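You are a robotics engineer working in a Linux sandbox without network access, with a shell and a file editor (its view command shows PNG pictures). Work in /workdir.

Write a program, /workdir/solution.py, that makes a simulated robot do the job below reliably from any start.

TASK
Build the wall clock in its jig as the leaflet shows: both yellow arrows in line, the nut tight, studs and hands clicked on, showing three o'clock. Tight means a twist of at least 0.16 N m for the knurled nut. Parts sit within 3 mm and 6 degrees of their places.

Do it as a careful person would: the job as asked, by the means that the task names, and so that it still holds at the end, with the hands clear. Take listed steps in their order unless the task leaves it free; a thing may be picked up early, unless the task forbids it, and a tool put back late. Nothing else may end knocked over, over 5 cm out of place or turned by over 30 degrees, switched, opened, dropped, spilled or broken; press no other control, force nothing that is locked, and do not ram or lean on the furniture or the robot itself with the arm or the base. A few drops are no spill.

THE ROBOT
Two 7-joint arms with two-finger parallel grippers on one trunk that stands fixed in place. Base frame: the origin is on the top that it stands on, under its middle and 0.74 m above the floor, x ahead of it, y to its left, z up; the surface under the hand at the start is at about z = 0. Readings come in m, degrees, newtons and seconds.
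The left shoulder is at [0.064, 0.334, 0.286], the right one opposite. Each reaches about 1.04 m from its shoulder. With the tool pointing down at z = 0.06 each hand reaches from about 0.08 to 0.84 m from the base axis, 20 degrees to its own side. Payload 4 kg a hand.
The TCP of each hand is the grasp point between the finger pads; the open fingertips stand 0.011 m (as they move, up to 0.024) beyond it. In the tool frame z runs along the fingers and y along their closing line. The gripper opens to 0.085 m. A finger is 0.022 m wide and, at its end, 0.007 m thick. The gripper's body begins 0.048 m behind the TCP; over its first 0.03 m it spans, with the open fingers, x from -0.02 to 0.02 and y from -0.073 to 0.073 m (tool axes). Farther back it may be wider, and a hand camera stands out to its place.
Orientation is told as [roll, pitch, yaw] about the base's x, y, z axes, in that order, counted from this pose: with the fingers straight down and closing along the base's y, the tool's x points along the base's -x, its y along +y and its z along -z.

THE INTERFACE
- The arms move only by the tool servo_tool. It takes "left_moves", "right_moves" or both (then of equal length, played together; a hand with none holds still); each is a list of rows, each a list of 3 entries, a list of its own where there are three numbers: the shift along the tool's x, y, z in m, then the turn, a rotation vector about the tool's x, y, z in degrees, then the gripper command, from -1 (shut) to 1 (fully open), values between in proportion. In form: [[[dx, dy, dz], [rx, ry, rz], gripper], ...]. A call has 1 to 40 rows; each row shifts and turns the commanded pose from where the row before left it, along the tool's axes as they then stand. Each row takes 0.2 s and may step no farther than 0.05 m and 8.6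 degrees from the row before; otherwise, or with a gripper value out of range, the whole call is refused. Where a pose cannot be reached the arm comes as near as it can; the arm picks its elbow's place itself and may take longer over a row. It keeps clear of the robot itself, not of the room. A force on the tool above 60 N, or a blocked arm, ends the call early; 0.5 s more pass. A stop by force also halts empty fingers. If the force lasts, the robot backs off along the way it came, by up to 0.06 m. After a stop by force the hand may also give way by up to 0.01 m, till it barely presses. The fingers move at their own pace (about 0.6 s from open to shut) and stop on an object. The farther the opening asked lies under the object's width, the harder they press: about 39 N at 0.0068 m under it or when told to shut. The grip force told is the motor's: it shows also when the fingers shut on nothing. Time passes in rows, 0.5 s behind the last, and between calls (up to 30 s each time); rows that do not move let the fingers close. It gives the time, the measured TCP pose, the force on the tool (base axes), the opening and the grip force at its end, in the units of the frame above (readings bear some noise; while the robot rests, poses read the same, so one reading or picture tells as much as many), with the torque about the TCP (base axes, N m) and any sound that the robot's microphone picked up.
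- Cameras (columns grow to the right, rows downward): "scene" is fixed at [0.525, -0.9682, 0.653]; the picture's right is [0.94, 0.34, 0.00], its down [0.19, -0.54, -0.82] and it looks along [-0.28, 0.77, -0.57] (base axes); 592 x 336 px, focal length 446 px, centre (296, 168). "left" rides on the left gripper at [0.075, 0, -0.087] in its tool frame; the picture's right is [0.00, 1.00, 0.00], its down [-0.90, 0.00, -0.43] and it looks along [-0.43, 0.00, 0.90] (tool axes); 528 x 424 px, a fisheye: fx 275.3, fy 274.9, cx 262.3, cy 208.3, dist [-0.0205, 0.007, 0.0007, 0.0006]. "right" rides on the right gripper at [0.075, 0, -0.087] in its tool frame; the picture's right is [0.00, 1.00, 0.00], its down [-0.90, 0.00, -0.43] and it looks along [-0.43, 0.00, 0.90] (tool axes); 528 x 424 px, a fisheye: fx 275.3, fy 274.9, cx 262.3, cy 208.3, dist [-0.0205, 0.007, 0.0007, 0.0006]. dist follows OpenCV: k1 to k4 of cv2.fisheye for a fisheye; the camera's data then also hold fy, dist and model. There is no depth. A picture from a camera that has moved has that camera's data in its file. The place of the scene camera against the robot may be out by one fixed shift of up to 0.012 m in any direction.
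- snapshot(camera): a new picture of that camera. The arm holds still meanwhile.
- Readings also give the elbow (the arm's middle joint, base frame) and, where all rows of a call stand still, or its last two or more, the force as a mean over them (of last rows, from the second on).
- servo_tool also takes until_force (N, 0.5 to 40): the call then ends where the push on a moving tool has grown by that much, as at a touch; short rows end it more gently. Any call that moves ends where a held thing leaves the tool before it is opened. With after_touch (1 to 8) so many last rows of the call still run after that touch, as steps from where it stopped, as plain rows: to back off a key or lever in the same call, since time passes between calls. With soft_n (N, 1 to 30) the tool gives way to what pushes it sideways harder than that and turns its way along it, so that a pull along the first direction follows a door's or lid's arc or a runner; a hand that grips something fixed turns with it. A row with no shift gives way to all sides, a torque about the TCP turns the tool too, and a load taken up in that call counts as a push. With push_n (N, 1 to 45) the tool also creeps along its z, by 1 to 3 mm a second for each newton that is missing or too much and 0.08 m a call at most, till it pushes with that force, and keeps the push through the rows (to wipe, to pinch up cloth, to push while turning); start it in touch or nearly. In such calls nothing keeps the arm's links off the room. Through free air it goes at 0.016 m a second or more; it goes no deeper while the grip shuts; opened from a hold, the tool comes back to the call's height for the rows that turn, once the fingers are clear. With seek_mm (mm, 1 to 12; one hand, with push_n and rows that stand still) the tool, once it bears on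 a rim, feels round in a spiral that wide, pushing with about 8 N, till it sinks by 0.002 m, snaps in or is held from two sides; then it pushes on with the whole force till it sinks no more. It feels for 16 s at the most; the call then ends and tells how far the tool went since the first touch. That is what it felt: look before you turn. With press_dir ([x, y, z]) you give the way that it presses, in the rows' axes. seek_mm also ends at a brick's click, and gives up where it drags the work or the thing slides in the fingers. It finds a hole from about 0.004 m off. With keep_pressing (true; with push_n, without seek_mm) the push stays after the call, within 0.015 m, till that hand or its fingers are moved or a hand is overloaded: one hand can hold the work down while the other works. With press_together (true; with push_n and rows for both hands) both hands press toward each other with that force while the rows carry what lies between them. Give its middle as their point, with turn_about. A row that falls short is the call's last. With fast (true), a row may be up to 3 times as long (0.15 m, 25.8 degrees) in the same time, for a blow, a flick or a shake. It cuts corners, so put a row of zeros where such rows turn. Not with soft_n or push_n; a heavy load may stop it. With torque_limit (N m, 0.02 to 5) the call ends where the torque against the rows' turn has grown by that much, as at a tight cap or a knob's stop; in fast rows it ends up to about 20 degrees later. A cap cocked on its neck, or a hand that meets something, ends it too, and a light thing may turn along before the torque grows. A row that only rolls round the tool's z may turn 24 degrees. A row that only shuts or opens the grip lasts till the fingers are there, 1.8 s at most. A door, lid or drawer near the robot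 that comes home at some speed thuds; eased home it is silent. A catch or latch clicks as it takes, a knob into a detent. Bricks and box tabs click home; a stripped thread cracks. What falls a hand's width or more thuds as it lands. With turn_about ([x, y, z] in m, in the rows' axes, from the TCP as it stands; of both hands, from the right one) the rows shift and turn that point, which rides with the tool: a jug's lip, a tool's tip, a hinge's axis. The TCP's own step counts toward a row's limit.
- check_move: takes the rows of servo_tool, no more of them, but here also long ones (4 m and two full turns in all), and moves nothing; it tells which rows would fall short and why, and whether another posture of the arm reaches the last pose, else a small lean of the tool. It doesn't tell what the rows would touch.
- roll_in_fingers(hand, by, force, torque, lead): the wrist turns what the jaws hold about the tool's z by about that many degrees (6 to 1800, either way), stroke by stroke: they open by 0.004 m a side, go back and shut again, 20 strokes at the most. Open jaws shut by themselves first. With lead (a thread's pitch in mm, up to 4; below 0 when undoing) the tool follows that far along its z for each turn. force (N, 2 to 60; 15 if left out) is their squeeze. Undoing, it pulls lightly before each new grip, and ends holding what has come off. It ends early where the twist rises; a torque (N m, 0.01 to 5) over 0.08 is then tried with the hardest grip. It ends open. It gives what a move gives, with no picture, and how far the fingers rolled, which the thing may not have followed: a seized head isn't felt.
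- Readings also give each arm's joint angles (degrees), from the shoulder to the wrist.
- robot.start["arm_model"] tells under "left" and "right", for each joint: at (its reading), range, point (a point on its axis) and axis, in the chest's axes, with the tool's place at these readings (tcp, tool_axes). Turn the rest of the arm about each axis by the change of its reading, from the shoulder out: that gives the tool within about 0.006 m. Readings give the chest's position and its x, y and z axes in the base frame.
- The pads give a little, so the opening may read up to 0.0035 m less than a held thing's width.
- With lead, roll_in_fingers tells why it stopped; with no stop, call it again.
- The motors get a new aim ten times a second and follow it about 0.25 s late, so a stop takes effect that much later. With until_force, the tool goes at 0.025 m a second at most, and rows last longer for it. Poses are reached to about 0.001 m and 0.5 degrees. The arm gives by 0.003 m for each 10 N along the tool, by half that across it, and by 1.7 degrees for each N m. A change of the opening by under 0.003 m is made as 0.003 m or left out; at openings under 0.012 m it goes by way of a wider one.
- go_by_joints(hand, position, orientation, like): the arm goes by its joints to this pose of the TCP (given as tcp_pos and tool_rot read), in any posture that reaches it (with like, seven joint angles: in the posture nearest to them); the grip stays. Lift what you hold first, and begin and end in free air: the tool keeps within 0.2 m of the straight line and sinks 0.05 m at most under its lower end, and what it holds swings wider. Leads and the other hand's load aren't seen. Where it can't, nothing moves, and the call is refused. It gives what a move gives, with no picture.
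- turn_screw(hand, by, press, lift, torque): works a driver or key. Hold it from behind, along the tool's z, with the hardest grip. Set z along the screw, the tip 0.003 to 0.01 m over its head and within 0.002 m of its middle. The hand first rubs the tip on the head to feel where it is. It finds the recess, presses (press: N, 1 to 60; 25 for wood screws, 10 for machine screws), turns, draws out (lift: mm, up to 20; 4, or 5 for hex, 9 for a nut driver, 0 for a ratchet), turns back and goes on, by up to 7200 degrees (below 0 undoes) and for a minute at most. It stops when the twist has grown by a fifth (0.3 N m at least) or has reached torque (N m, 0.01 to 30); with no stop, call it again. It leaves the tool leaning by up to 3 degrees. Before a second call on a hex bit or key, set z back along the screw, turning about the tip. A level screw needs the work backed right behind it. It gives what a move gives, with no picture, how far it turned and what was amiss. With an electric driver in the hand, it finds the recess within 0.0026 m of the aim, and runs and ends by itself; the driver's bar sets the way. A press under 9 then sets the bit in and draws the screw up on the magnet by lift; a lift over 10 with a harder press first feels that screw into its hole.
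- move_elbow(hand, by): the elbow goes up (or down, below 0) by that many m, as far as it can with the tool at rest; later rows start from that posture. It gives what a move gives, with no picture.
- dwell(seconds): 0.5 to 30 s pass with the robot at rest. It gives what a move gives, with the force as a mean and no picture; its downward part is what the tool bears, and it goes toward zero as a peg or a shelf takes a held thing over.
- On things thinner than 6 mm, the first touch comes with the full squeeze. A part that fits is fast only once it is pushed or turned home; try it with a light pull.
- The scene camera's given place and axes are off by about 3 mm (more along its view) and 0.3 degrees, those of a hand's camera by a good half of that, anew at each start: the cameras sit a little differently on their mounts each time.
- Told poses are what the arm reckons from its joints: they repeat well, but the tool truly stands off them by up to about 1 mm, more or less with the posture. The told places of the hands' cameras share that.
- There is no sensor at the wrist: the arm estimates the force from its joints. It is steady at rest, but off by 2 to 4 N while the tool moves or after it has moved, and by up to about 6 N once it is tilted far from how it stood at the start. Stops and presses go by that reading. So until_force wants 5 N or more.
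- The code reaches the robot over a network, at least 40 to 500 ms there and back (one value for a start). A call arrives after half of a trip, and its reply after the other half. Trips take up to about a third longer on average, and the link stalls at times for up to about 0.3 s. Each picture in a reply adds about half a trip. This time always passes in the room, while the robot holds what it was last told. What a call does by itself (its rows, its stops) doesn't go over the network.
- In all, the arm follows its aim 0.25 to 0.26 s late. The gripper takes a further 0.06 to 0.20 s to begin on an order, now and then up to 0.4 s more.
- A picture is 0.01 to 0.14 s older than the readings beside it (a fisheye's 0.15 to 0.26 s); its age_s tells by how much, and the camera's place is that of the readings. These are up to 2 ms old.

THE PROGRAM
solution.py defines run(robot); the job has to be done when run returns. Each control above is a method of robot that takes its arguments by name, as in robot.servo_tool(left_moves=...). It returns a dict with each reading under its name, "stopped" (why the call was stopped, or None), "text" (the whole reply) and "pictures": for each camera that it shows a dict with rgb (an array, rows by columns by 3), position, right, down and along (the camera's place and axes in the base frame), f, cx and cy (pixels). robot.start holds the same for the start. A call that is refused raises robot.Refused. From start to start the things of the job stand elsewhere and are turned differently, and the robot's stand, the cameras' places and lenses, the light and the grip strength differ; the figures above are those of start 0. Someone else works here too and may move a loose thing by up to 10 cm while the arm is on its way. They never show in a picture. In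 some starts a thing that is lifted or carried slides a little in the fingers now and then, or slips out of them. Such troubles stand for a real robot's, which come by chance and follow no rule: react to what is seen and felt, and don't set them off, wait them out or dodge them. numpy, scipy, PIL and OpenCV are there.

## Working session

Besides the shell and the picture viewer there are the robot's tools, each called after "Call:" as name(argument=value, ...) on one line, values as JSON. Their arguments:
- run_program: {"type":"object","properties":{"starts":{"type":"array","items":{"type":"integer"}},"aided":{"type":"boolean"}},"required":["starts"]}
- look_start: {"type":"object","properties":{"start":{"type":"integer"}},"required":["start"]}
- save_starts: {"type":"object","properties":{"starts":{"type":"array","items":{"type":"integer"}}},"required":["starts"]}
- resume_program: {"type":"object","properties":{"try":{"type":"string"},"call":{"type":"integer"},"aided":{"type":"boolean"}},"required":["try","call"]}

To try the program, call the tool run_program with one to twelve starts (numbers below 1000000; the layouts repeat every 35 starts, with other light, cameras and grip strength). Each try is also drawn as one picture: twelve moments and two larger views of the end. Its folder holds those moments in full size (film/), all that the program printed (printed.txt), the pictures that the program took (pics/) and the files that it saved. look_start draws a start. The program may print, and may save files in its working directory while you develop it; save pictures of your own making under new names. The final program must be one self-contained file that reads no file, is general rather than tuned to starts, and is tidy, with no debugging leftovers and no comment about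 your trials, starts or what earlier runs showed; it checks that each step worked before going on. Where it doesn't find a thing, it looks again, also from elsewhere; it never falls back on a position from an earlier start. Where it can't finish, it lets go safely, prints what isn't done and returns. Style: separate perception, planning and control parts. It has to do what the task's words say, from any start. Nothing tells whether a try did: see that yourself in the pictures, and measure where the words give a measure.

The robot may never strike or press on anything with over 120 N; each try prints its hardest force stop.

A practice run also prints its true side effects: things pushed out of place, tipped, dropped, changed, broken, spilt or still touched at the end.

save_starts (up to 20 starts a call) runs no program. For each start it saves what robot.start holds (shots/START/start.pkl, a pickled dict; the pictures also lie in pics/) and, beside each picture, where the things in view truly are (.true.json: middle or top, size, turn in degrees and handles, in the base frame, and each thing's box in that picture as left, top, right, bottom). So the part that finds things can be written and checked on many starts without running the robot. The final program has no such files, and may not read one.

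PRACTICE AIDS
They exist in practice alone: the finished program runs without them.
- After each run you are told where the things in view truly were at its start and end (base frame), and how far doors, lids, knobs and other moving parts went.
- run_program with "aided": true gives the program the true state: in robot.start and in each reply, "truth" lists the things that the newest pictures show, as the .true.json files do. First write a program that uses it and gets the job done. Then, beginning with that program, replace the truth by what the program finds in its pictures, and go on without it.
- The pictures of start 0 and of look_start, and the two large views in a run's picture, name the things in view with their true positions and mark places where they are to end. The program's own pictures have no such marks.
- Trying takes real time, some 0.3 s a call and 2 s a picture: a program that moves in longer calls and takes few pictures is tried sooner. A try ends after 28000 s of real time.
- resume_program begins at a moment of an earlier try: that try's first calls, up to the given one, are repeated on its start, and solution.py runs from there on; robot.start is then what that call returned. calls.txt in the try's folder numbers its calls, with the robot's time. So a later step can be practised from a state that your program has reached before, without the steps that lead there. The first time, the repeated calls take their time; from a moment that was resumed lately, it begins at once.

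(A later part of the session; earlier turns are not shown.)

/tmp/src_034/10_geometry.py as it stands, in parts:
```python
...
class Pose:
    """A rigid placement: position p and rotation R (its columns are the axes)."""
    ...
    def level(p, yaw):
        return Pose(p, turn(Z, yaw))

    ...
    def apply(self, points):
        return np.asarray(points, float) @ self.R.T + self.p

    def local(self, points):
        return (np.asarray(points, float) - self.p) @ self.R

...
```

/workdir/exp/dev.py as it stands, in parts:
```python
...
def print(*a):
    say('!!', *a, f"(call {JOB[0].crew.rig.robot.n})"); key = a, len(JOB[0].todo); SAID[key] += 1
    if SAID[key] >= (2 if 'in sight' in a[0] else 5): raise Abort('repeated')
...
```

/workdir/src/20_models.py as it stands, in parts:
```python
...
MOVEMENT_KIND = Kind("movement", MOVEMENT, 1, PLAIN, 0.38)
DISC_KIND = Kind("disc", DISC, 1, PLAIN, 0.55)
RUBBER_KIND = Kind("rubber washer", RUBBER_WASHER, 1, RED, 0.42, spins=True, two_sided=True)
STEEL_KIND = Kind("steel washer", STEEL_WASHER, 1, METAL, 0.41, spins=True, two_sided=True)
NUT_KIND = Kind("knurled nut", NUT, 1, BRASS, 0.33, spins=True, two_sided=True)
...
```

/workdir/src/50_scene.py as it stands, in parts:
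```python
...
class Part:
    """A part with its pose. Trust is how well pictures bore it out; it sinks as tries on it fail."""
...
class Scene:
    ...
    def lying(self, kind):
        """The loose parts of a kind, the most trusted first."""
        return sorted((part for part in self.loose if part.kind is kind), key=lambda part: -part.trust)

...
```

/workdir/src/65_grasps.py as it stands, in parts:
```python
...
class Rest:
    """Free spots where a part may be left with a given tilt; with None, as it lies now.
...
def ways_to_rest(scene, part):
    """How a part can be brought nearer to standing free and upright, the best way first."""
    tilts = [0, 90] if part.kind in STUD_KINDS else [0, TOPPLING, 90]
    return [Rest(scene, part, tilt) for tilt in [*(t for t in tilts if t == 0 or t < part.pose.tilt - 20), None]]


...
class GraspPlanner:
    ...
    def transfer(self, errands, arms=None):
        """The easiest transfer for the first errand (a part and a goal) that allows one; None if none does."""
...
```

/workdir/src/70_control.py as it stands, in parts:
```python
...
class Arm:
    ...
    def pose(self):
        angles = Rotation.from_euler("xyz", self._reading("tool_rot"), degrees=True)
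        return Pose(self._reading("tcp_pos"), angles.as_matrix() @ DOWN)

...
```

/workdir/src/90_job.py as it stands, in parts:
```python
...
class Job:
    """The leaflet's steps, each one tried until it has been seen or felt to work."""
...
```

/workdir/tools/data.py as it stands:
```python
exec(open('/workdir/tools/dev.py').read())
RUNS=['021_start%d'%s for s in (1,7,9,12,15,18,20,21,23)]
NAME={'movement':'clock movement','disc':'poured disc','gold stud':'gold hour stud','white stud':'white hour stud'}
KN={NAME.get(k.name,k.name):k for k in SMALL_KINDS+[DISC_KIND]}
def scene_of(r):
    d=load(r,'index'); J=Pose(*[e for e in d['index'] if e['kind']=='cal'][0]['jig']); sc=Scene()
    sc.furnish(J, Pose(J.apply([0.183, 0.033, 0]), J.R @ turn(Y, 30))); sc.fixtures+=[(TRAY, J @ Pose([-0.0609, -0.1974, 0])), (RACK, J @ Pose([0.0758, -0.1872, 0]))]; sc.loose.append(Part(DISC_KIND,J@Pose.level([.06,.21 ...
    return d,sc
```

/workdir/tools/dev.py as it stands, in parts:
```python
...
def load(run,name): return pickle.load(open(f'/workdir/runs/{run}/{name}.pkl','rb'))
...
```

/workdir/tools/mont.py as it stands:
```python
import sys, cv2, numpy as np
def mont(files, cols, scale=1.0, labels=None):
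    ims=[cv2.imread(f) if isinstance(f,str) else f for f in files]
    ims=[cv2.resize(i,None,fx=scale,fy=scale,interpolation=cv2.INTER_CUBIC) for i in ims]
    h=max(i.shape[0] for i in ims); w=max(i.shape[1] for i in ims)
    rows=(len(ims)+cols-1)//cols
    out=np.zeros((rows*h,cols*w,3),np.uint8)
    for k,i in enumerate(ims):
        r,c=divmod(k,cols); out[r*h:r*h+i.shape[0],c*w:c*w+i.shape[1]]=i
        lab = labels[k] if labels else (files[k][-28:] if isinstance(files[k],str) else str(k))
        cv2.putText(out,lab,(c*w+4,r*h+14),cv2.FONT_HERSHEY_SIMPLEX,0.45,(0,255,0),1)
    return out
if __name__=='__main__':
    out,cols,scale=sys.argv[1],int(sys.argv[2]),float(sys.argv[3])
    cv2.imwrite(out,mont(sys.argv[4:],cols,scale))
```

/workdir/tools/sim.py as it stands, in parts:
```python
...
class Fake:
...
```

```bash
cd /workdir && cat src/85_handling.py
```

```text
# ======================================================================================
# Control: handling parts
# ======================================================================================

def heard_snap(reply):
    return "snap" in reply["text"] or "click" in reply["text"]


class Handler:
    """Takes a part with one hand, and sets it down or puts it into the clock."""

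    PUSH, OVERTRAVEL = 18.0, 0.018
    PECKS = [(0.0, 0.0), (1.0, 0.0), (-1.0, 0.0), (0.0, 1.0), (0.0, -1.0), (2.0, 0.0), (-2.0, 0.0)]
    PRESS_OPENINGS = {RUBBER_KIND: 0.014, STEEL_KIND: 0.014, NUT_KIND: 0.014, HOUR_KIND: 0.008, MINUTE_KIND: 0.008}
    NUT_TWIST, NUT_PITCH, LEAST_THREAD = 0.25, 1.0, 2.5 * MM
    SHORT_OF_CLICK, HAND_TOLERANCE, HAND_IN_SIGHT = 2 * MM, 4.5, 0.55

    def __init__(self, crew):
        self.crew, self.scene, self.rig = crew, crew.scene, crew.rig
        self.planner = GraspPlanner(crew)

    def carry_out(self, transfer):
        """Takes a part and brings it to its goal. A grasp that fails isn't liked again."""
        self.planner.failed.append(transfer.part.pose @ transfer.grasp.tool)
        self._pick(transfer)
        if isinstance(transfer.goal, Seat):
            self._put_in(transfer.arm, transfer.goal)
        else:
            self._set_down(transfer.arm, [transfer.goal])
        self.planner.failed.pop()

    def shove(self, part):
        """Moves a part that no hand can take a little way aside; tells whether there was a way to do so."""
        plan = self.planner.stroke(part)
        if plan is None:
            return False
        arm, posture, (start, way, opening, press) = plan
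        self.planner.failed.append(start)
        self.scene.failures.append(part.middle)
        arm.set_grip(opening)
        self.crew.go(arm, posture, [start, start.shifted(way)])
        part.measured = False
        arm.feel(start.raised(-3 * press), step=2 * MM)
        if arm.pose.p[2] - start.p[2] < 2.5 * MM:
            arm.move([arm.aim.raised(-press), arm.aim.raised(-press).shifted(way)], 2 * MM, until_force=10.0)
        clear = arm.aim.raised(3 * press).shifted(-unit(way) * 1.5 * MM)
        arm.glide(clear, clear.raised(STAND_OFF))
        return True

    def _pick(self, transfer):
        arm, part, grasp = transfer.arm, transfer.part, transfer.grasp
        tool = part.pose @ grasp.tool
        arm.set_grip(grasp.opening)
        self.crew.go(arm, transfer.posture, [tool, tool.shifted(transfer.way_out)])
        if not self.scene.confirm(part, self.crew.look(arm)):
            raise Setback(f"the {part.kind.name} isn't where it was")
        tool, part.measured = part.pose @ grasp.tool, False
        arm.glide(backed(tool, STAND_OFF))
        trouble = self._close_on(arm, part, grasp, transfer.goal.tilt is None)
        if trouble:
            self.scene.failures.append(part.middle)
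            arm.set_grip(grasp.opening)
            arm.glide(backed(tool, STAND_OFF))
            raise Setback(f"{trouble} the {part.kind.name}")
        arm.load = Load(part.kind, grasp, arm.pose.inverse() @ part.pose)
        self.scene.loose.remove(part)
        arm.glide(arm.aim.shifted(transfer.way_out))

    def _close_on(self, arm, part, grasp, anyhow):
        """Feels its way in to a grasp and shuts the fingers; tells what went wrong, if anything did."""
        tool, pads = part.pose @ grasp.tool, part.pose.apply(grasp.pad_corners())
        grounded = (pads[:, 2] - self.scene.ground(pads)).min() < 1.5 * MM
        arm.feel(tool.raised(1.5 * MM * grounded), 8.0)
        if (tool.p - arm.pose.p) @ tool.axis > (2.5 + 1.5 * grounded) * MM:
            return "something is in the way at"
        if grounded:
            arm.feel(tool.raised(-3.5 * MM), step=MM)
        arm.set_grip(grasp.grip.clench)
        return None if arm.holds(grasp.grip, anyhow) else "the fingers missed"

    def _let_go(self, arm, grasp):
        """Opens the fingers and draws the hand back."""
        arm.set_grip(grasp.opening)
        arm.load = None
        arm.glide(backed(arm.aim, 0.02), backed(arm.aim, 0.02).raised(0.025))

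    def _landings(self, arm, goal):
        """A few ways to a goal with the load; of rests, first those from which it can be taken further."""
        def useful(tool):
            return goal.tilt == TOPPLING or self.planner.can_go_on(Part(arm.load.kind, tool @ arm.load.pose))

        query = self.crew.planner(arm), goal, arm.load.grasp, arm.joints
        preferred = self.planner.landings(*query, useful) if isinstance(goal, Rest) else []
        return itertools.islice(itertools.chain(preferred, self.planner.landings(*query)), 8)

    def _bring(self, arm, goals):
        """Takes the load to above the first goal that can be reached; gives the tool's pose at that goal."""
        for _, posture, tool in (landing for goal in goals for landing in self._landings(arm, goal)):
            try:
                self.crew.go(arm, posture, [tool])
            except NoWay:
                continue
            if not arm.is_laden:
                raise Setback(f"the {arm.load.kind.name} slipped out of the fingers")
            return tool
        raise Setback(f"the {arm.load.kind.name} can't be put down as it is held")

    def _set_down(self, arm, rests):
        tool, load = self._bring(arm, rests), arm.load
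        arm.glide(tool.raised(Rest.hover))
        if not arm.feel(tool.raised(0.009), 10.0, 0.005):
            arm.feel(tool.raised(-0.005), 5.0, MM)
        self.scene.loose.append(Part(load.kind, arm.pose @ load.pose, measured=False))
        self.scene.last_stops.append(self.scene.loose[-1].middle)
        self._let_go(arm, load.grasp)

    def _take_aim(self, arm, seat):
        """The tool's pose that puts the load on its seat, by a picture of both."""
        load, view = arm.load, self.crew.look(arm)
        fit = measure_load(view, load)
        if fit.score > 0.8 * load.kind.least_score:
            load.place(fit.pose)
        held = arm.pose @ load.pose
        if self.scene.built and not self.scene.refit_clock(view, [(load.kind.shape, held)]):
            raise Setback("the clock doesn't show in its jig")
        if not (arm.holds(load.grasp.grip) and seat.suits(load.grasp)):
            raise Setback(f"the {load.kind.name} has slid in the fingers")
        place = find_hole(view, seat.pose, [(load.kind.shape, held)]) if load.kind in STUD_KINDS else seat.pose.p
        target = Pose(place, shortest_turn(held.axis, Z) @ held.R) if load.kind.spins else seat.pose
        return target @ load.pose.inverse()

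    def _put_in(self, arm, seat):
        """Puts the load on its seat and notes it as built in."""
        self._bring(arm, [seat])
        drive = self._click_in if seat.kind in STUD_KINDS else self._slip_on if seat.kind in HAND_KINDS else self._lower
        for _ in range(3):
            tool = self._take_aim(arm, seat)
            arm.glide(tool.raised(seat.hover), tool.raised(seat.clearance))
            outcome = drive(arm, seat, tool)
            if outcome is not None:
                break
            arm.glide(tool.raised(seat.hover))
        else:
            raise Setback(f"the {seat.name} doesn't go onto its seat")
        grasp, arm.load = arm.load.grasp, None
        part = Part(seat.kind, arm.pose @ grasp.tool.inverse(), measured=False)
        self.scene.loose.append(part)
        if seat.kind is NUT_KIND and outcome:
            self._tighten(arm, seat, part)
        else:
            self._let_go(arm, grasp)
            self._check(arm, seat, part, outcome)

    def _lower(self, arm, seat, tool):
        """Lowers the load, trying beside a spot that blocks it. Tells whether it went on smoothly; None if not at all."""
        goal = tool.raised(seat.drop(arm.load.grasp) if seat.kind in WASHER_KINDS else -4 * MM)
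        for peck in self.PECKS:
            aside = arm.pose.R @ np.r_[peck, 0.0] * [MM, MM, 0.0]
            if any(peck):
                arm.glide(arm.aim.raised(0.002), tool.shifted(aside).raised(arm.aim.p[2] + 0.002 - tool.p[2]))
            touched = arm.feel(goal.shifted(aside), step=(1 if seat.kind is NUT_KIND else 2) * MM)
            held = arm.holds(arm.load.grasp.grip)
            height = arm.pose.p[2] - tool.p[2]
            if held and seat.kind is NUT_KIND and height < self.LEAST_THREAD:
                arm.glide(tool.raised(seat.hover), step=0.006)
                arm.load.place(NUT_KIND.turned_over(arm.load.pose))
                raise Setback("the nut takes no thread this way up")
            if not held or not touched or height < seat.catch:
                return held and height < seat.catch
        return None

    def _click_in(self, arm, seat, tool):
        """Pushes a stud home. Tells whether it clicked; None if it didn't find its way in."""
        arm.feel(tool.raised(-self.OVERTRAVEL), self.PUSH, 2 * MM)
        for _ in range(2):
            if heard_snap(self.rig.readings) or not arm.is_laden:
                break
            arm.glide(arm.pose.raised(0.003))
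            arm.seek(self.PUSH, 4)
        clicked = heard_snap(self.rig.readings)
        return clicked if clicked or arm.pose.p[2] - tool.p[2] < seat.catch else None

    def _slip_on(self, arm, seat, tool):
        """Sets a hand onto the shaft, where it can still be turned. Tells whether it stayed held; None if it didn't go on."""
        arm.feel(tool.raised(self.SHORT_OF_CLICK), self.PUSH, 2 * MM)
        for seeks in range(3):
            if arm.pose.p[2] - tool.p[2] < seat.catch or not arm.is_laden:
                return arm.is_laden
            if seeks < 2:
                arm.glide(arm.pose.raised(0.003))
                arm.seek(Arm.TOUCH, 3)
        return None

    def _build_in(self, part, pose):
        self.scene.loose.remove(part)
        self.scene.built.append(Part(part.kind, pose))

    def _sightings(self, arm, seat, part):
        """Fits for a part on its seat: from where the arm stands, then from other sides."""
        view = self.crew.look(arm)
        if self.scene.built:
            self.scene.refit_clock(view, [part.body])
        yield self.scene.find_on_seat(seat.kind, seat.pose, [view])
        for spin in (0.0, 120.0):
            views = self.crew.look_at(seat.pose.p, Finder.FROM_NEAR, 0.1, spin=spin)
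            for some in (views, views[:1], views[1:]):
                yield self.scene.find_on_seat(seat.kind, seat.pose, some)

    def _check(self, arm, seat, part, felt_right):
        """Notes a part as built in if touch or sight bear that out; brings it home if it may stand proud."""
        if felt_right and seat.kind in (RUBBER_KIND, *HAND_KINDS):
            part.pose = seat.pose.raised(seat.catch)
            return self.finish(seat, part)
        if felt_right and seat.kind is not MOVEMENT_KIND:
            return self._build_in(part, seat.pose)
        fit = next((fit for fit in self._sightings(arm, seat, part) if fit.score > seat.kind.least_score), None)
        if fit is None:
            raise Setback(f"the {seat.name} doesn't show on its seat")
        if seat.kind is MOVEMENT_KIND:
            self._build_in(part, Pose.level([*fit.pose.p[:2], seat.pose.p[2]], fit.pose.yaw))
        else:
            part.pose = fit.pose
            self.finish(seat, part)

    def _hover_over(self, place, opening, arms=None, yaw=None):
        """Takes a hand to above a place on the clock, fingers down, with its x along a yaw if given; gives the arm."""
        def moves(arm):
            for side in arm.pose.yaw + SWINGS if yaw is None else (yaw, yaw + 180):
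                tool = Pose(place + Z * fingertip(opening), tool_down(side))
                yield [tool.raised(0.04), tool.raised(0.015)]

        arm, posture, move = self.crew.easiest(moves, arms, clearance=0.0)
        arm.set_grip(opening)
        self.crew.go(arm, posture, move[1:])
        self.scene.refit_clock(self.crew.look(arm))
        return arm

    def finish(self, seat, part):
        """Brings home a part that already stands on its seat."""
        part.measured = seat.on_shaft
        if seat.kind is NUT_KIND:
            arm = self._hover_over(part.pose.p, 0.035, [self.crew.right])
            self._straddle_nut(arm)
            return self._tighten(arm, seat, part)
        if seat.kind in STUD_KINDS and any(self._drive_home(seat, 7 * MM, seat.pose.yaw + spin) for spin in (0, 90)):
            return self._build_in(part, seat.pose)
        if seat.kind in HAND_KINDS and self._turn_home(seat, self._read_hand(seat, part) or 0.0):
            return self._build_in(part, seat.pose)
        arm = self._hover_over(part.pose.p + Z * seat.kind.shape.high[2], self.PRESS_OPENINGS.get(seat.kind, 0.0))
        self._press(arm, seat, part)

    def _drive_home(self, seat, height, yaw, swing=0.0):
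        """Grips a part so high over its seat, which sets it straight, turns and pushes it; tells whether it clicked."""
        grip = GRIPS[seat.kind][0]
        arm = self._hover_over(seat.pose.p + Z * height, grip.width + 0.01, yaw=yaw)
        tool = Pose(seat.pose.p + Z * (height + fingertip(grip.width)), tool_down(arm.pose.yaw))
        arm.glide(tool.raised(0.03), tool.raised(0.012))
        arm.feel(tool)
        arm.set_grip(0.0)
        if arm.holds(grip):
            arm.move([arm.aim.turned(turn(Z, swing), arm.aim.p)], 0.01)
            arm.feel(arm.aim.raised(-self.OVERTRAVEL), self.PUSH, 2 * MM)
        clicked = heard_snap(self.rig.readings)
        arm.set_grip(grip.width + 0.01)
        arm.glide(arm.aim.raised(0.04))
        return clicked

    def _read_hand(self, seat, hand):
        """By how many degrees a hand on the shaft is off its hour; None if it doesn't show from any side."""
        for spin in (0.0, 120.0, 120.0):
            views = self.crew.look_at(seat.pose.apply(X * 0.015), Finder.FROM_NEAR, spin=spin)
            self.scene.refit_clock(views[0], [hand.body] if hand in self.scene.loose else [])
            fit = self.scene.find_hand(seat.kind, seat.pose, views)
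            if fit.score > self.HAND_IN_SIGHT:
                hand.pose = fit.pose
                return wrap(fit.pose.yaw - seat.pose.yaw) + wrap(self.scene.base.pose.yaw - self.scene.jig.yaw) / 2
        return None

    def _turn_home(self, seat, error):
        return self._drive_home(seat, 2.5 * MM, seat.pose.yaw + error, -error)

    def set_hand(self, seat):
        """Looks where a hand that was clicked on points, and turns it if need be; tells whether it is right."""
        error = self._read_hand(seat, next(part for part in self.scene.built if part.kind is seat.kind))
        if error is None:
            raise NotFound(f"the {seat.name} doesn't show on the shaft")
        if abs(error) > self.HAND_TOLERANCE:
            self._turn_home(seat, error)
        return abs(error) <= self.HAND_TOLERANCE

    def _press(self, arm, seat, part):
        """Sets the fingertips on a part from above, and notes it as built in if it is then down on its seat."""
        top = seat.kind.shape.high[2] + fingertip(self.PRESS_OPENINGS.get(seat.kind, 0.0))
        home = Pose(seat.pose.p + Z * top, tool_down(arm.pose.yaw))
        arm.glide(home.raised(0.03), home.raised(max(0.0, part.pose.p[2] - seat.pose.p[2]) + 0.008))
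        arm.feel(home.raised(-self.OVERTRAVEL), self.PUSH, 1.5 * MM)
        proud = arm.pose.p[2] - home.p[2]
        arm.glide(home.raised(0.04))
        if abs(proud) > 2.5 * MM:
            part.measured = seat.on_shaft and proud > 0
            raise Setback(f"the {seat.name} isn't felt down on its seat")
        self._build_in(part, seat.pose)

    def _straddle_nut(self, arm):
        """Sets the open fingers on either side of the nut, just above the disc."""
        tip = self.scene.base.pose.p + Z * (DISC_THICKNESS + 1.8) * MM
        tool = Pose(tip + Z * fingertip(GRIPS[NUT_KIND][0].width), tool_down(arm.pose.yaw))
        arm.glide(tool.raised(max(0.0, arm.pose.p[2] - tool.p[2])), tool)

    def _tighten(self, arm, seat, part):
        """Runs the nut down its thread until the twist rises, and feels whether it is down."""
        part.pose, part.measured = seat.pose.raised(0.006), True
        for _ in range(10):
            if arm.roll(360, self.NUT_TWIST, self.NUT_PITCH):
                break
            self.scene.refit_clock(self.crew.look(arm), [part.body])
            self._straddle_nut(arm)
        else:
            part.measured = False
            raise Setback("the nut doesn't get tight")
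        arm.glide(arm.pose.raised(0.03))
        arm.set_grip(self.PRESS_OPENINGS[NUT_KIND])
        self.scene.refit_clock(self.crew.look(arm), [part.body])
        self._press(arm, seat, part)

    def recover(self):
        """Gets the hands clear after a setback, and sets down what they still hold."""
        for arm in self.crew.arms():
            if arm.pose.p[2] < 0.15 and arm.feel(arm.aim.raised(0.03), 15.0, 0.01) and arm.is_laden:
                arm.set_grip(min(FULL_OPENING, arm.opening + 0.004))
                arm.move([arm.aim.raised(0.04)], 0.02)
            if arm.load is None:
                continue
            part = Part(arm.load.kind, arm.pose @ arm.load.pose, measured=False)
            if not arm.is_laden:
                arm.set_grip(0.0)
            if arm.is_laden:
                rests = [*ways_to_rest(self.scene, part), Rest(self.scene, part, arm.load.grasp.slant)]
                self._set_down(arm, [rest for rest in rests if rest.lean(arm.load.grasp.tool.R) is not None])
            else:
                part.pose = part.pose.raised(self.scene.ground(part.pose.p[None])[0] + 0.005 - part.pose.p[2])
                self.scene.loose.append(part)
                arm.load = None


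class DiscCarrier:
    """Carries the disc between both hands, for it is wider than the fingers open."""

    def __init__(self, crew):
        self.crew, self.scene, self.rig = crew, crew.scene, crew.rig
        self.straddle = None

    def _play(self, paths, **options):
        """Moves both tools along their paths of poses, in step."""
        moves = {f"{arm.hand}_moves": [arm.rows(a, b, 1)[0] for a, b in zip(path, path[1:])]
                 for arm, path in zip(self.straddle.arms, paths)}
        stopped = self.rig.call("servo_tool", **moves, **options)["stopped"]
        for arm, path in zip(self.straddle.arms, paths):
            arm.note_aim(arm.aim @ path[0].inverse() @ path[-1])
        return stopped

    def _reach(self, disc, gap, rows, **options):
        """Sets the hands at a gap from the rim."""
        return self._play([[arm.aim.toward(tool, share) for share in np.linspace(0, 1, rows + 1)]
                           for arm, tool in zip(self.straddle.arms, self.straddle.tools(disc, gap))], **options)

    def _shift(self, start, goal, step, **options):
        """Moves the held disc from one pose to another; gives where it should now be."""
        leader = self.straddle.arms[0]
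        distance, angle = start.gap(goal)
        way = [start.toward(goal, share) for share in np.linspace(0, 1, min(39, int(max(distance / step, angle / 3))) + 2)]
        holds = [start.inverse() @ arm.pose for arm in self.straddle.arms]
        if self._play([[pose @ hold for pose in way] for hold in holds], **options) and not options:
            raise Setback("the disc met something on its way")
        return leader.pose @ holds[0].inverse()

    def _see(self, guess):
        """The disc's pose in the leader's picture, near a guess."""
        view = self.crew.look(self.straddle.arms[0])
        fit = fit_outline(DISC, guess, [view], (3, 3, 3), (2, 2, 2), reaches=(8, 6, 4, 3, 2, 1.5, 1.5))
        if fit.score < DISC_KIND.least_score or fit.pose.tilt > 6:
            raise Setback("the disc isn't where it should be")
        return fit.pose

    def _approach(self, disc):
        paths = zip(self.straddle.tools(disc.pose, Straddle.BESIDE), self.straddle.tools(disc.pose, Straddle.TIGHT))
        for arm, posture, onward in zip(self.straddle.arms, self.straddle.postures, paths):
            arm.set_grip(Straddle.OPENING)
            self.crew.go(arm, posture, onward, alone=arm is self.straddle.arms[0])
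        disc.pose = self._see(disc.pose)

    def _let_go(self):
        """Parts the hands, raises them and parks one."""
        arms = self.straddle.arms
        outward = unit((arms[0].pose.p - arms[1].pose.p) * [1.0, 1.0, 0.0])
        for out, up, rows in ((0.013, 0.0, 6), (0.0, 0.06, 3), (0.02, 0.0, 1)):
            self._play([[arm.pose.shifted((sense * out * outward + up * Z) * share) for share in np.linspace(0, 1, rows + 1)]
                        for arm, sense in zip(arms, (1, -1))])

    def carry(self, disc, seat):
        """Takes the disc over the shaft and down onto the jig's pegs; notes it as built in if it sits right."""
        self.straddle, goal = plan_straddle(self.crew, disc, seat.pose)
        if self.straddle is None:
            raise Setback("the two hands can't get at the disc")
        leader = self.straddle.arms[0]
        self.scene.refit_clock(self.crew.look_at(goal.p + Z * 0.012, Finder.FROM_NEAR, arms=[leader])[0], [disc.body])
        goal = Pose(seat.pose.p, goal.R)
        disc.measured = False
        try:
            self._approach(disc)
            self._reach(disc.pose.raised(0.022), Straddle.BESIDE, 3)
            if self._reach(disc.pose, Straddle.BESIDE, 8, until_force=8.0):
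                raise Setback("something is in the way beside the disc")
            self._reach(disc.pose, Straddle.TIGHT, 10)
            disc.pose = self._see(disc.pose)
            high = goal.raised(Straddle.CARRY - goal.p[2])
            for stop, step in ((disc.pose.raised(high.p[2] - disc.pose.p[2]), 0.008), (high, 0.012),
                               (goal.raised(0.022), 0.006)):
                disc.pose = self._shift(disc.pose, stop, step)
                disc.pose = self._see(disc.pose)
            disc.pose = self._shift(disc.pose, goal.raised(-0.004), 0.002, until_force=6.0)
        finally:
            if apart(leader.pose.p, self.straddle.arms[1].pose.p) < 2 * (Straddle.TOUCH + 0.015):
                self._let_go()
        disc.pose = self._see(disc.pose)
        if abs(disc.pose.p[2] - seat.pose.p[2]) > 2 * MM or disc.pose.gap(seat.pose)[1] > 3.0:
            raise Setback("the disc doesn't sit right yet")
        self.scene.loose.remove(disc)
        self.scene.built.append(Part(DISC_KIND, Pose.level([*disc.pose.p[:2], DISC_LEVEL * MM], disc.pose.yaw)))
```

```bash
cd /workdir && cat tools/smoke.py; cat exp/dev.py; cat exp/rec.py
```

```text
import sys,os
src=open('/workdir/tools/sim.py').read()
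a,b=src.split("for i in sys.argv[1:]:")
exec(a); os.makedirs('/tmp/smoke',exist_ok=True); os.chdir('/tmp/smoke'); P=print
for f in ('rec','dev'): exec(compile(open(f'/workdir/exp/{f}.py').read(),f,'exec'))
_rep=Fake.rep
Fake.rep=lambda s,**k:{**_rep(s,**k),'pictures':{h:dict(p) for h,p in s.start['pictures'].items()}}
r='021_start9'; d,sc0=scene_of(r); _i=Job.__init__
def ini(job,robot):
    _i(job,robot); sc=job.scene; sc.__dict__.update(sc0.__dict__)
    sc.loose+=[Part(KK[n],Pose(p,Rr),tr) for n,p,Rr,tr in out[r][0] if n!='disc']
    job.todo=job.todo[:6]; job.finder.find_jig=lambda:True
Job.__init__=ini; Finder._widen=lambda *a:False; Finder._comb=lambda *a:None
run(Fake(9)); P(os.popen("grep -v '^ ' log.txt | cut -c1-200 | tail -12").read())
_job_run = run
def things_true(rec):
    t = rec.last_truth or []
    return t.get('things', t) if isinstance(t, dict) else t
def jl(scene, p): return np.round(scene.jig.local(p) * 1000, 1)
def desc(scene, part): return f"{part.kind.name}@{jl(scene, part.pose.p)} tilt {part.pose.tilt:.0f} yaw {wrap((heading(part.pose.axis) if part.kind.spins else part.pose.yaw) - scene.jig.yaw):.1f} tr {part.trust:.2f}"
def state_of(job):
    sc = job.scene; P = lambda p: (p.p, p.R); names = {id(v): k for k, v in globals().items() if isinstance(v, (Shape, Kind))}
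    return dict(jig=P(sc.jig), leaflet=P(sc.room[1][1]), fixtures=[(names[id(s)], P(p)) for s, p in sc.fixtures],
                loose=[(names[id(p.kind)], P(p.pose), p.trust, p.measured) for p in sc.loose], built=[(names[id(p.kind)], P(p.pose)) for p in sc.built],
                mounts=[P(a.mount) for a in (job.crew.left, job.crew.right)], todo=len(job.todo), active=job.crew.active.hand,
                parked=[a.hand for a in job.crew.parked], joints=[a.joints for a in (job.crew.left, job.crew.right)], call=job.crew.rig.robot.n)
def trace(cls, name, before=None, after=None):
    f = getattr(cls, name)
    def g(*a, **k):
        if before: say(before(*a, **k))
        t = time.process_time(); r = f(*a, **k)
        if after: say(after(r, *a, **k), f'cpu {time.process_time() - t:.1f}')
        return r
    setattr(cls, name, g)
JOB = []
def _ckpt(job, seat):
    pickle.dump(state_of(job), open(f'state{job.crew.rig.robot.n:04d}.pkl', 'wb'))
    return f"== {seat.name} t={job.crew.rig.readings['time_s']:.0f} call {job.crew.rig.robot.n}"
trace(Job, '_install', _ckpt)
def _save(): pickle.dump(state_of(JOB[0]), open(f'state{JOB[0].crew.rig.robot.n:04d}.pkl', 'wb')); return ''
trace(Job, '_clear_jig', lambda job: _save() + f"== clear t={job.crew.rig.readings['time_s']:.0f} call {job.crew.rig.robot.n}")
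trace(GraspPlanner, 'stroke', None, lambda r, s, part: '> stroke ' + (f"{r[0].hand} from {jl(s.scene, r[2].start.p)} way {np.round(s.scene.jig.R.T @ r[2].way * 1000)} open {r[2].opening} press {r[2].press}" if r else 'none'))
trace(Scene, 'find_hand', None, lambda r, s, k, seat, v: f"> hand {v[0].name} {k.name} score {r.score:.2f} yaw {wrap(r.pose.yaw - seat.yaw):.1f}")
trace(Handler, '_drive_home', None, lambda r, s, seat, h, yaw, swing=0: f'> drive home {r} swing {swing:.1f}')
trace(Handler, 'carry_out', lambda s, t: _save() + f"> move {desc(s.scene, t.part)} -> {t.goal.name if isinstance(t.goal, Seat) else 'rest ' + str(t.goal.tilt)} {t.arm.hand} cost {t.cost:.1f} slant {t.grasp.slant:.0f} spare {t.grasp.spare * 1000:.1f} w {t.grasp.grip.width * 1000:.1f}")
trace(Handler, 'shove', lambda s, part: _save() + f"> shove {desc(s.scene, part)}", lambda r, s, part: f"> shoved {r}")
trace(Handler, 'finish', lambda s, seat, part: f"> finish {desc(s.scene, part)}")
trace(Scene, 'confirm', None, lambda r, s, part, v: f"> confirm {v.name} {r} {desc(s, part)}")
trace(Scene, 'refit_clock', None, lambda r, s, v, *a: f"> refit {v.name} {r} {desc(s, s.base)}")
trace(Scene, 'find_on_seat', None, lambda r, s, k, seat, v: f"> onseat {[x.name for x in v]} {k.name} score {r.score:.2f} off {np.round(seat.local(r.pose.p) * 1000, 1)} yaw {wrap(r.pose.yaw - seat.yaw):.1f}")
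trace(Scene, 'take_stock', None, lambda r, s, vs, place, rad, hints, lenient: f"> stock {[v.name for v in vs]} at {jl(s, place)}: {[f'{h.kind.name[:4]} {h.trust:.2f}' for h in hints]} " + '; '.join(desc(s, p) for p in s.loose if apart(p.middle, place) < rad + 0.02))
trace(Finder, '_search', lambda s, kind, place, spared: f"> search {kind.name} missing {s.scene.missing(kind)} spared {spared}")
trace(Finder, 'take_inventory', None, lambda r, s: '> inventory ' + ' '.join(f"{k.name}:{len(s.scene.lying(k))}" for k in SMALL_KINDS + [DISC_KIND]) + f" fixtures {len(s.scene.fixtures)}")
trace(DiscCarrier, '_see', None, lambda r, s, guess: f"> disc seen {jl(s.scene, r.p)} yaw {wrap(r.yaw - s.scene.jig.yaw):.1f} tilt {r.tilt:.1f} guess {jl(s.scene, guess.p)}")
_ml = measure_load
def measure_load(view, load):
    f = _ml(view, load); say(f"> load {view.name} {load.kind.name} score {f.score:.2f} shift {np.round((f.pose.p - load.pose.p) * 1000, 1)} turn {np.round(turn_vector(f.pose.R @ load.pose.R.T), 1)}"); return f
_init = Job.__init__
def _job_init(s, robot): _init(s, robot); JOB.append(s)
Job.__init__ = _job_init
SAID = collections.Counter()
class Abort(Exception): pass
def print(*a):
    say('!!', *a, f"(call {JOB[0].crew.rig.robot.n})"); key = a, len(JOB[0].todo); SAID[key] += 1
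    if SAID[key] >= (2 if 'in sight' in a[0] else 5): raise Abort('repeated')
_call = Rig.call
def call(s, control, **k):
    if s.readings['time_s'] > TIME_CAP and not SAID['cap']: SAID['cap'] = 1; raise Abort('time')
    return _call(s, control, **k)
Rig.call = call
TIME_CAP = 3100
def run(robot):
    rec = Rec(robot)
    try: _job_run(rec)
    except Abort as e: say('!! ABORT', e)
    except Exception: say('!! CRASH', traceback.format_exc())
    job = JOB[0]; say('!! END', job.crew.rig.readings['time_s'], 'cpu', time.process_time(), 'MB', __import__('resource').getrusage(0).ru_maxrss // 1024)
    try: job.crew.look_at(job.scene.jig.p + Z * 0.095, (0.2, 0.24))
    except Exception as e: say('no last look', e)
import pickle, time, os, traceback
np.set_printoptions(suppress=True, linewidth=200, precision=2)
LOG = open('log.txt', 'w')
def say(*a):
    LOG.write(' '.join(map(str, a)) + '\n'); LOG.flush()
class Rec:
    def __init__(s, robot):
        s.r = robot; s.Refused = robot.Refused; s.n = 0; s.start = dict(robot.start); s.truth = {}; s.last_truth = None
    def __getattr__(s, name):
        def f(**kw):
            try: rep = getattr(s.r, name)(**kw)
            except s.r.Refused as e: say('  REFUSED', name, e, {k: np.round(v, 3).tolist() for k, v in kw.items() if k in ('position', 'orientation', 'like')}); raise
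            s.n += 1
            if name == 'snapshot': s.last_truth = rep.get('truth')
            hands = [h for h in ('left', 'right') if h + '_moves' in kw or kw.get('hand') == h]
            opt = {k: v for k, v in kw.items() if 'moves' not in k and k not in ('position', 'orientation', 'like', 'hand')}
            say(f"  #{s.n} {name} {opt} t={rep.get('time_s')}", *[f"{h[0]} n={len(kw.get(h+'_moves',[]))} p={np.array(rep[h+'_tcp_pos'])*1000} r={rep[h+'_tool_rot']} F={rep[h+'_wrist_force']} w={rep[h+'_width']} g={rep[h+'_gripper_force']} q={np.round(rep[h+'_joint angles']).astype(int)}" for h in hands], rep['stopped'] or '')
            extra = [l for l in rep['text'].split('\n') if not l.startswith(('left_', 'right_', 'time_s', 'chest', 'truth')) and 'joints allow' not in l]
            if name != 'snapshot' and extra: say('     TEXT', ' | '.join(extra)[:500])
            return rep
        return f
_look = Arm.look
def look(self):
    v = _look(self); rec = self.rig.robot; pic = dict(self.rig.readings['pictures'][self.hand])
    pic['png'] = cv2.imencode('.png', np.asarray(pic.pop('rgb'), np.uint8))[1]
    v.name = f'v{rec.n:04d}'
    pickle.dump(dict(pic=pic, tool=(v.tool.p, v.tool.R), cam=(v.camera.p, v.camera.R), opening=v.opening, truth=rec.last_truth, hand=self.hand), open(v.name + '.pkl', 'wb'))
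    return v
Arm.look = look
```

```bash
cd /workdir && cat > /tmp/wtest.py <<'EOF'
import sys,os
src=open('/workdir/tools/sim.py').read()
a,b=src.split("for i in sys.argv[1:]:")
exec(a)
def job_of(i):
    r='021_start%d'%i; d,sc0=scene_of(r); f=Fake(i); job=Job(f); sc=job.scene; sc.__dict__.update(sc0.__dict__); f.ground=sc.ground
    sc.loose=list(sc.loose)+[Part(KK[n],Pose(p,Rr),tr) for n,p,Rr,tr in out[r][0] if n!='disc']
    return job,sc,f
def show(tag,t,t0):
    print(tag, 'none' if t is None else f"{t.arm.hand} cost {t.cost:.1f} slant {t.grasp.slant:.0f} cover {t.grasp.grip.least_cover} spare {t.grasp.spare*1000:.1f}", 'cpu %.1f'%(time.time()-t0), flush=True)
part_=int(sys.argv[1])
for i in ((9,12) if part_==0 else (1,20)):
    job,sc,f=job_of(i); pl=job.handler.planner
    mov=sc.lying(MOVEMENT_KIND)[0]; sc.loose.remove(mov); sc.built.append(Part(MOVEMENT_KIND,job.todo[0].pose))
    for kind,seat in ((RUBBER_KIND,job.todo[1]),(STEEL_KIND,job.todo[3])):
        if kind is STEEL_KIND:
            disc=sc.lying(DISC_KIND)[0]; sc.loose.remove(disc); sc.built.append(Part(DISC_KIND,job.todo[2].pose))
        w=sc.lying(kind)[0]
        t0=time.time(); show(f'{i} {kind.name} as is {np.round(sc.jig.local(w.middle)*1000)} tilt {w.pose.tilt:.0f}',pl.transfer([(w,seat)]),t0)
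        keep=w.pose
        rest=Rest(sc,Part(NUT_KIND,Pose.level(sc.jig.apply([0.15,0,0]),0)),0)
        spots=[rest.spots[0],rest.spots[len(rest.spots)//2]]+([sc.jig.apply([0.04,0.02,0.066])] if kind is STEEL_KIND else [sc.jig.apply([0.04,0.0,0.040])])
        for s in spots:
            w.pose=Pose.level(s,0); t0=time.time()
            t=pl.transfer([(w,seat)]); show(f'   flat at {np.round(sc.jig.local(s)*1000)} -> seat',t,t0)
            if t is None:
                t0=time.time(); show('      -> rest',pl.transfer([(w,r) for r in ways_to_rest(sc,w)]),t0)
        w.pose=keep
EOF
(OMP_NUM_THREADS=1 timeout 400 python3 /tmp/wtest.py 0 > /tmp/w0.txt 2>&1 &) ; OMP_NUM_THREADS=1 timeout 400 python3 /tmp/wtest.py 1 2>&1 | tail -40; sleep 3; cat /tmp/w0.txt; python3 - <<'EOF'
import pickle
out={**pickle.load(open('/tmp/t10_0.pkl','rb')),**pickle.load(open('/tmp/t10_1.pkl','rb'))}
print(sorted(out))
EOF
```

```text
1 rubber washer as is [-100. -145.   20.] tilt 0 left cost 0.6 slant 0 cover 0.3 spare 6.0 cpu 2.1
   flat at [155.  57.  -0.] -> seat none cpu 2.1
      -> rest none cpu 5.1
   flat at [-156.   28.    0.] -> seat left cost 8.4 slant 45 cover None spare 6.0 cpu 1.0
   flat at [40.  0. 40.] -> seat none cpu 3.2
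      -> rest none cpu 8.0
1 steel washer as is [-100. -198.   19.] tilt 0 left cost 0.9 slant 12 cover 0.3 spare 6.0 cpu 3.3
   flat at [ 85. 128.  -0.] -> seat right cost 9.6 slant 45 cover None spare 6.0 cpu 2.4
   flat at [ 98. 198.  -0.] -> seat left cost 8.6 slant 45 cover None spare 6.0 cpu 1.2
   flat at [40. 20. 66.] -> seat left cost 8.3 slant 45 cover None spare 6.0 cpu 1.4
20 rubber washer as is [ -98. -144.   19.] tilt 0 left cost 0.6 slant 0 cover 0.3 spare 6.0 cpu 2.0
   flat at [142. -70.  -0.] -> seat right cost 10.6 slant 45 cover None spare 6.0 cpu 1.8
   flat at [169.  43.  -0.] -> seat none cpu 1.9
      -> rest none cpu 4.8
   flat at [40. -0. 40.] -> seat none cpu 3.3
      -> rest none cpu 8.2
20 steel washer as is [ -98. -195.   20.] tilt 0 left cost 0.9 slant 12 cover 0.3 spare 6.0 cpu 3.3
   flat at [142. -70.  -0.] -> seat right cost 10.6 slant 45 cover None spare 6.0 cpu 1.3
   flat at [126. 199.  -0.] -> seat left cost 9.1 slant 45 cover None spare 6.0 cpu 2.5
   flat at [40. 20. 66.] -> seat left cost 8.3 slant 45 cover None spare 6.0 cpu 1.6
9 rubber washer as is [-100. -144.   19.] tilt 0 right cost 0.7 slant 0 cover 0.3 spare 6.0 cpu 2.2
   flat at [150. -71.  -0.] -> seat left cost 9.8 slant 45 cover None spare 6.0 cpu 1.5
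   flat at [ 109. -310.   -0.] -> seat right cost 8.6 slant 45 cover None spare 6.0 cpu 1.8
   flat at [40. -0. 40.] -> seat none cpu 3.3
      -> rest none cpu 8.1
9 steel washer as is [-100. -196.   19.] tilt 0 right cost 0.8 slant 0 cover 0.3 spare 6.0 cpu 2.2
   flat at [110. 110.   0.] -> seat left cost 10.4 slant 45 cover None spare 6.0 cpu 2.7
   flat at [ -9. 170.   0.] -> seat left cost 10.5 slant 45 cover None spare 6.0 cpu 2.9
   flat at [40. 20. 66.] -> seat right cost 8.5 slant 45 cover None spare 6.0 cpu 1.5
12 rubber washer as is [-101. -145.   19.] tilt 0 left cost 0.5 slant 0 cover 0.3 spare 6.0 cpu 2.0
   flat at [142.  98.  -0.] -> seat none cpu 2.2
      -> rest none cpu 5.4
   flat at [-156.    1.    0.] -> seat right cost 10.8 slant 45 cover None spare 6.0 cpu 2.8
   flat at [40. -0. 40.] -> seat none cpu 3.4
      -> rest none cpu 8.3
12 steel washer as is [-101. -196.   20.] tilt 0 left cost 0.6 slant 0 cover 0.3 spare 6.0 cpu 2.1
   flat at [142.  98.  -0.] -> seat right cost 9.9 slant 45 cover None spare 6.0 cpu 2.2
   flat at [128. 169.  -0.] -> seat left cost 9.0 slant 45 cover None spare 6.0 cpu 1.8
   flat at [40. 20. 66.] -> seat left cost 8.2 slant 45 cover None spare 6.0 cpu 1.5
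['021_start1', '021_start12', '021_start15', '021_start18', '021_start20', '021_start21', '021_start23', '021_start7', '021_start9']
```

```bash
cd /workdir && ls runs | grep -E '_start(3|5|11|108|110|116)$'; cat tools/dev.py | cut -c1-220; for r in $(ls -d runs/*_start{108,110,116}); do echo $r; grep -A1 '^== steel' $r/log.txt | cut -c1-150 | head -4; grep 'move steel' $r/log.txt | head -3 | cut -c1-170; done
```

```text
003_start5
007_start3
010_start5
021_start3
025_start3
026_start11
026_start5
032_start108
032_start110
032_start116
import glob, pickle, sys, json, time
for f in sorted(glob.glob('/workdir/src/[1-6]*.py')): exec(compile(open(f).read(),f,'exec'))
sys.path.insert(0,'/workdir/tools')
from mont import mont
np.set_printoptions(suppress=True,linewidth=160)
def load(run,name): return pickle.load(open(f'/workdir/runs/{run}/{name}.pkl','rb'))
def start(s): return pickle.load(open(f'/workdir/shots/{s}/start.pkl','rb'))
M0=Pose(MOUNT.p+np.array([-0.72,-0.41,-0.6])*MM, MOUNT.R@turn([0.27,-0.146,-0.04],0.31).T)
def oldview(run,name,mount=None):
    d=load(run,name); h=d['cam']
    T=Pose(d[h+'_tcp_pos'],Rotation.from_euler('xyz',d[h+'_tool_rot'],degrees=True).as_matrix()@DOWN)
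    v=View(d['pic'],T@(mount or M0),T,d[h+'_width']); v.raw=d['pic']['rgb']; return v
def show(view,items=(),ctr=None,n=40,k=6,gamma=0.8,edges=True):
    """crop round 3D point ctr with outlines of (shape,pose)"""
    im=(getattr(view,'raw',None)/255. if hasattr(view,'raw') else view.rgb)[...,::-1]
    im=(255*np.clip(im/max(0.4,np.percentile(im,99.5)),0,1)**gamma).astype(np.uint8)
    if ctr is None: x0=y0=0
    else:
        u=view.project(np.asarray(ctr,float)); x0,y0=int(np.clip(u[0],0,im.shape[1]))-n,int(np.clip(u[1],0,im.shape[0]))-n
        im=cv2.copyMakeBorder(im,n,n,n,n,0)[y0+n:y0+3*n,x0+n:x0+3*n]
    im=cv2.resize(im,None,fx=k,fy=k,interpolation=cv2.INTER_CUBIC)
    for it in items:
        e=Edges(view,it[0],it[1],1.5,tint=it[2] if len(it)>2 else None)
        if len(e.points)==0: continue
        for p,a in zip(e.pixels,e.agreement()):
            q=(p-(x0,y0)+0.5)*k-0.5
            cv2.circle(im,(int(round(q[0])),int(round(q[1]))),1 if k>=2 else 0,(0,255,0) if a>0.4 else (255,0,255),-1)
    return im
def tri(views,pix):
    A=np.zeros((3,3)); b=np.zeros(3)
    for v,u in zip(views,pix):
        d=v.ray(np.array(u,float)); M=np.eye(3)-np.outer(d,d); A+=M; b+=M@v.camera.p
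    return np.linalg.solve(A,b)
def measure(make,x0,views,sig=None,reaches=(4,3,2,1.5,1.5,1.5),tint=None):
    """make(x)->list of (shape,pose); fits parameters x by edges (sample counts must not change for small steps)"""
    x=np.array(x0,float); sig=np.full(len(x),3.0) if sig is None else np.array(sig,float)
    for reach in reaches:
        H=np.diag(sig**-2.0); g=-(x-x0)/sig**2; base=make(x); alt=[make(x+np.eye(len(x))[i]*1e-4) for i in range(len(x))]
        for j,(sh,po) in enumerate(base):
            W=po.apply(sh.points); dW=np.array([(a[j][1].apply(a[j][0].points)-W)/1e-4 if len(a[j][0].points)==len(W) else W*0 for a in alt])
            for v in views:
                e=Edges(v,sh,po,reach,[b for i,b in enumerate(base) if i!=j],tint)
                if not len(e.points): continue
                idx=np.argmin(((e.points[:,None]-W[None])**2).sum(-1),1)
                J=np.einsum('pnk,nk->np',dW[:,idx],e.gradient); w=e.weights(0.6*reach)
                H+=J.T@(J*w[:,None]); g+=J.T@(w*e.offsets)
        x+=np.linalg.solve(H,g)
    return x
def labview(run,name):
    d=load(run,name); v=View(d['pic'],Pose(*d['cam']),Pose(*d['tool']),d['opening']); v.raw=d['pic']['rgb']; return v
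def recview(run,name):
    d=load(run,name); pic=dict(d['pic']); pic['rgb']=cv2.imdecode(pic.pop('png'),-1)
    v=View(pic,Pose(*d['cam']),Pose(*d['tool']),d['opening']); v.raw=pic['rgb']; v.truth=d['truth']; v.name=name; v.hand=d['hand']; return v
def state(run,call=None):
    fs=sorted(glob.glob(f'/workdir/runs/{run}/state*.pkl'))
    if call is not None: fs=[f for f in fs if int(f[-8:-4])<=call] or fs[:1]
    d=pickle.load(open(fs[-1],'rb')); G=globals(); sc=Scene(); sc.furnish(Pose(*d['jig']),Pose(*d['leaflet']))
    sc.fixtures=[(G[n],Pose(*p)) for n,p in d['fixtures']]; sc.loose=[Part(G[n],Pose(*p),t,m) for n,p,t,m in d['loose']]; sc.built=[Part(G[n],Pose(*p)) for n,p in d['built']]
    sc.saved=d; return sc
def tr(view,name=''):
    t=view.truth or []; t=t.get('things',t) if isinstance(t,dict) else t
    return [x for x in t if name in x['name']]
def grid(ims,cols,path='/workdir/v/a.png'):
    h=max(i.shape[0] for i in ims); w=max(i.shape[1] for i in ims); rows=(len(ims)+cols-1)//cols; out=np.zeros((rows*h,cols*w,3),np.uint8)
    for n,i in enumerate(ims): out[n//cols*h:n//cols*h+i.shape[0],n%cols*w:n%cols*w+i.shape[1]]=i
    cv2.imwrite(path,out)
def label(im,t): cv2.putText(im,t,(4,14),0,0.45,(0,255,255),1); return im
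TN={'clock movement':MOVEMENT_KIND,'rubber washer':RUBBER_KIND,'steel washer':STEEL_KIND,'knurled nut':NUT_KIND,'gold hour stud':GOLD_KIND,'white hour stud':WHITE_KIND,'hour hand':HOUR_KIND,'minute hand':MINUTE_KIND}
def stocks(run):
    import re; out=[]
    for l in open(f'/workdir/runs/{run}/log.txt'):
        m=re.match(r"> stock (\[.*?\]) at \[(.*?)\]",l)
        if m: out.append((eval(m[1]),np.array(m[2].split(),float)*MM))
    return out
def crew_of(run,call):
    """a Crew standing as it did at the checkpoint before a call (for planning only)"""
    G=globals()
    if 'Crew' not in G:
        for f in sorted(glob.glob('/workdir/src/[7-9]*.py')): exec(compile(open(f).read(),f,'exec'),G)
    sc=state(run,call); st=dict(start(int(run.split('start')[1])%35))
    class R: start=st
    cr=Crew(Rig(R),sc)
    import re; qs=dict(zip('lr',sc.saved['joints']))
    for l in open(f'/workdir/runs/{run}/log.txt'):
        m=re.match(r'  #(\d+) ',l)
        if m and sc.saved['call']<int(m[1])<=call:
            for h,w,q in re.findall(r' ([lr]) n=\d+ .*?w=([\d.]+) .*?q=\[(.*?)\]',l): qs[h]=np.array(q.split(),float); cr.rig.readings[{'l':'left','r':'right'}[h]+'_width']=float(w)
    for a,q,m in zip((cr.left,cr.right),qs.values(),sc.saved['mounts']):
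        T=a.chain.forward(q)[0]; a.mount=Pose(*m)
        cr.rig.readings.update({a.hand+'_joint angles':q,a.hand+'_tcp_pos':T.p,a.hand+'_tool_rot':Rotation.from_matrix(T.R@DOWN).as_euler('xyz',degrees=True)})
        if a.hand in sc.saved['parked']: cr.parked.add(a)
        if a.hand==sc.saved['active']: cr.active=a
    return cr
def who(points,bodies,radius=0):
    names={id(v):k for k,v in globals().items() if isinstance(v,Shape)}
    return [names.get(id(b[0]),n) for n,b in enumerate(bodies) if touches(points,[b],radius)]
def why(cr,part,goal,spare=0.006,n=8):
    pl=GraspPlanner(cr); part.pose=tidy_pose(part.kind,part.pose); gs=sorted(pl._grasps(part,goal,spare),key=lambda g:g[0]); print(len(gs),'grasps')
    for arm in cr.arms():
        m=cr.planner(arm,but=part); res=collections.Counter()
        for c,g in gs:
            T=part.pose@g.tool; hit=set().union(*[who(p.apply(g.probes),m.bodies+[m.column]) for p in (T,backed(T,.02),backed(T,.045),T.raised(LIFT))])
            if hit: res['hand '+str(hit)]+=1; continue
            qs=list(arm.chain.postures(backed(T,STAND_OFF)))
            if not qs: res['no posture']+=1; continue
            q=m.posture_for(backed(T,STAND_OFF),[T,T.raised(LIFT)])
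            if q is None: res['links '+str(who(arm.chain.limbs(qs[0])[1],m.bodies,m.LINK_RADIUS+.008))]+=1; continue
            res['ok' if any(pl.landings(m,goal,g,q)) else 'no landing']+=1
        print(arm.hand,res.most_common(n),'bodies',len(m.bodies))
def escape(cr,arm,q=None):
    m=cr.mover(arm); q=arm.joints if q is None else q; T,l=arm.chain.limbs(q)
    print(arm.hand,np.round(q),'at',np.round(T.p*1000),'lean %.0f'%angle_between(T.axis,-Z),'links',who(l,m.bodies,m.LINK_RADIUS),who(l,m.bodies,m.LINK_RADIUS+.008),'hand',who(T.apply(m.probes),m.bodies+[m.column]),who(T
    for h in (0.02,0.05,0.1,0.2,0.3):
        t=arm.chain.follow(q,[T.raised(h)])
        if t is None: print('   up',h,'no follow'); break
        T2,l2=arm.chain.limbs(t[-1]); print('   up',h,who(l2,m.bodies,m.LINK_RADIUS),who(T2.apply(m.probes),m.bodies+[m.column],0.008))
runs/032_start108
== steel washer t=734 call 333
> move steel washer@[-101.  -212.2   14.5] tilt 34 yaw -104.2 tr 0.74 -> steel washer right cost 1.5 slant 0 spare 6.0 w 22.8
> move steel washer@[-101.  -212.2   14.5] tilt 34 yaw -104.2 tr 0.74 -> steel washer right cost 1.5 slant 0 spare 6.0 w 22.8
runs/032_start110
== steel washer t=551 call 281
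> move steel washer@[-114.3 -193.4   14.4] tilt 34 yaw 174.8 tr 0.68 -> steel washer right cost 2.7 slant 34 spare 6.0 w 22.8
> move steel washer@[-114.3 -193.4   14.4] tilt 34 yaw 174.8 tr 0.68 -> steel washer right cost 2.7 slant 34 spare 6.0 w 22.8
runs/032_start116
== steel washer t=487 call 238
> move steel washer@[-112.9 -195.4   15.3] tilt 38 yaw 169.9 tr 0.74 -> steel washer left cost 4.8 slant 50 spare 6.0 w 22.8
> move steel washer@[-112.9 -195.4   15.3] tilt 38 yaw 169.9 tr 0.74 -> steel washer left cost 4.8 slant 50 spare 6.0 w 22.8
```

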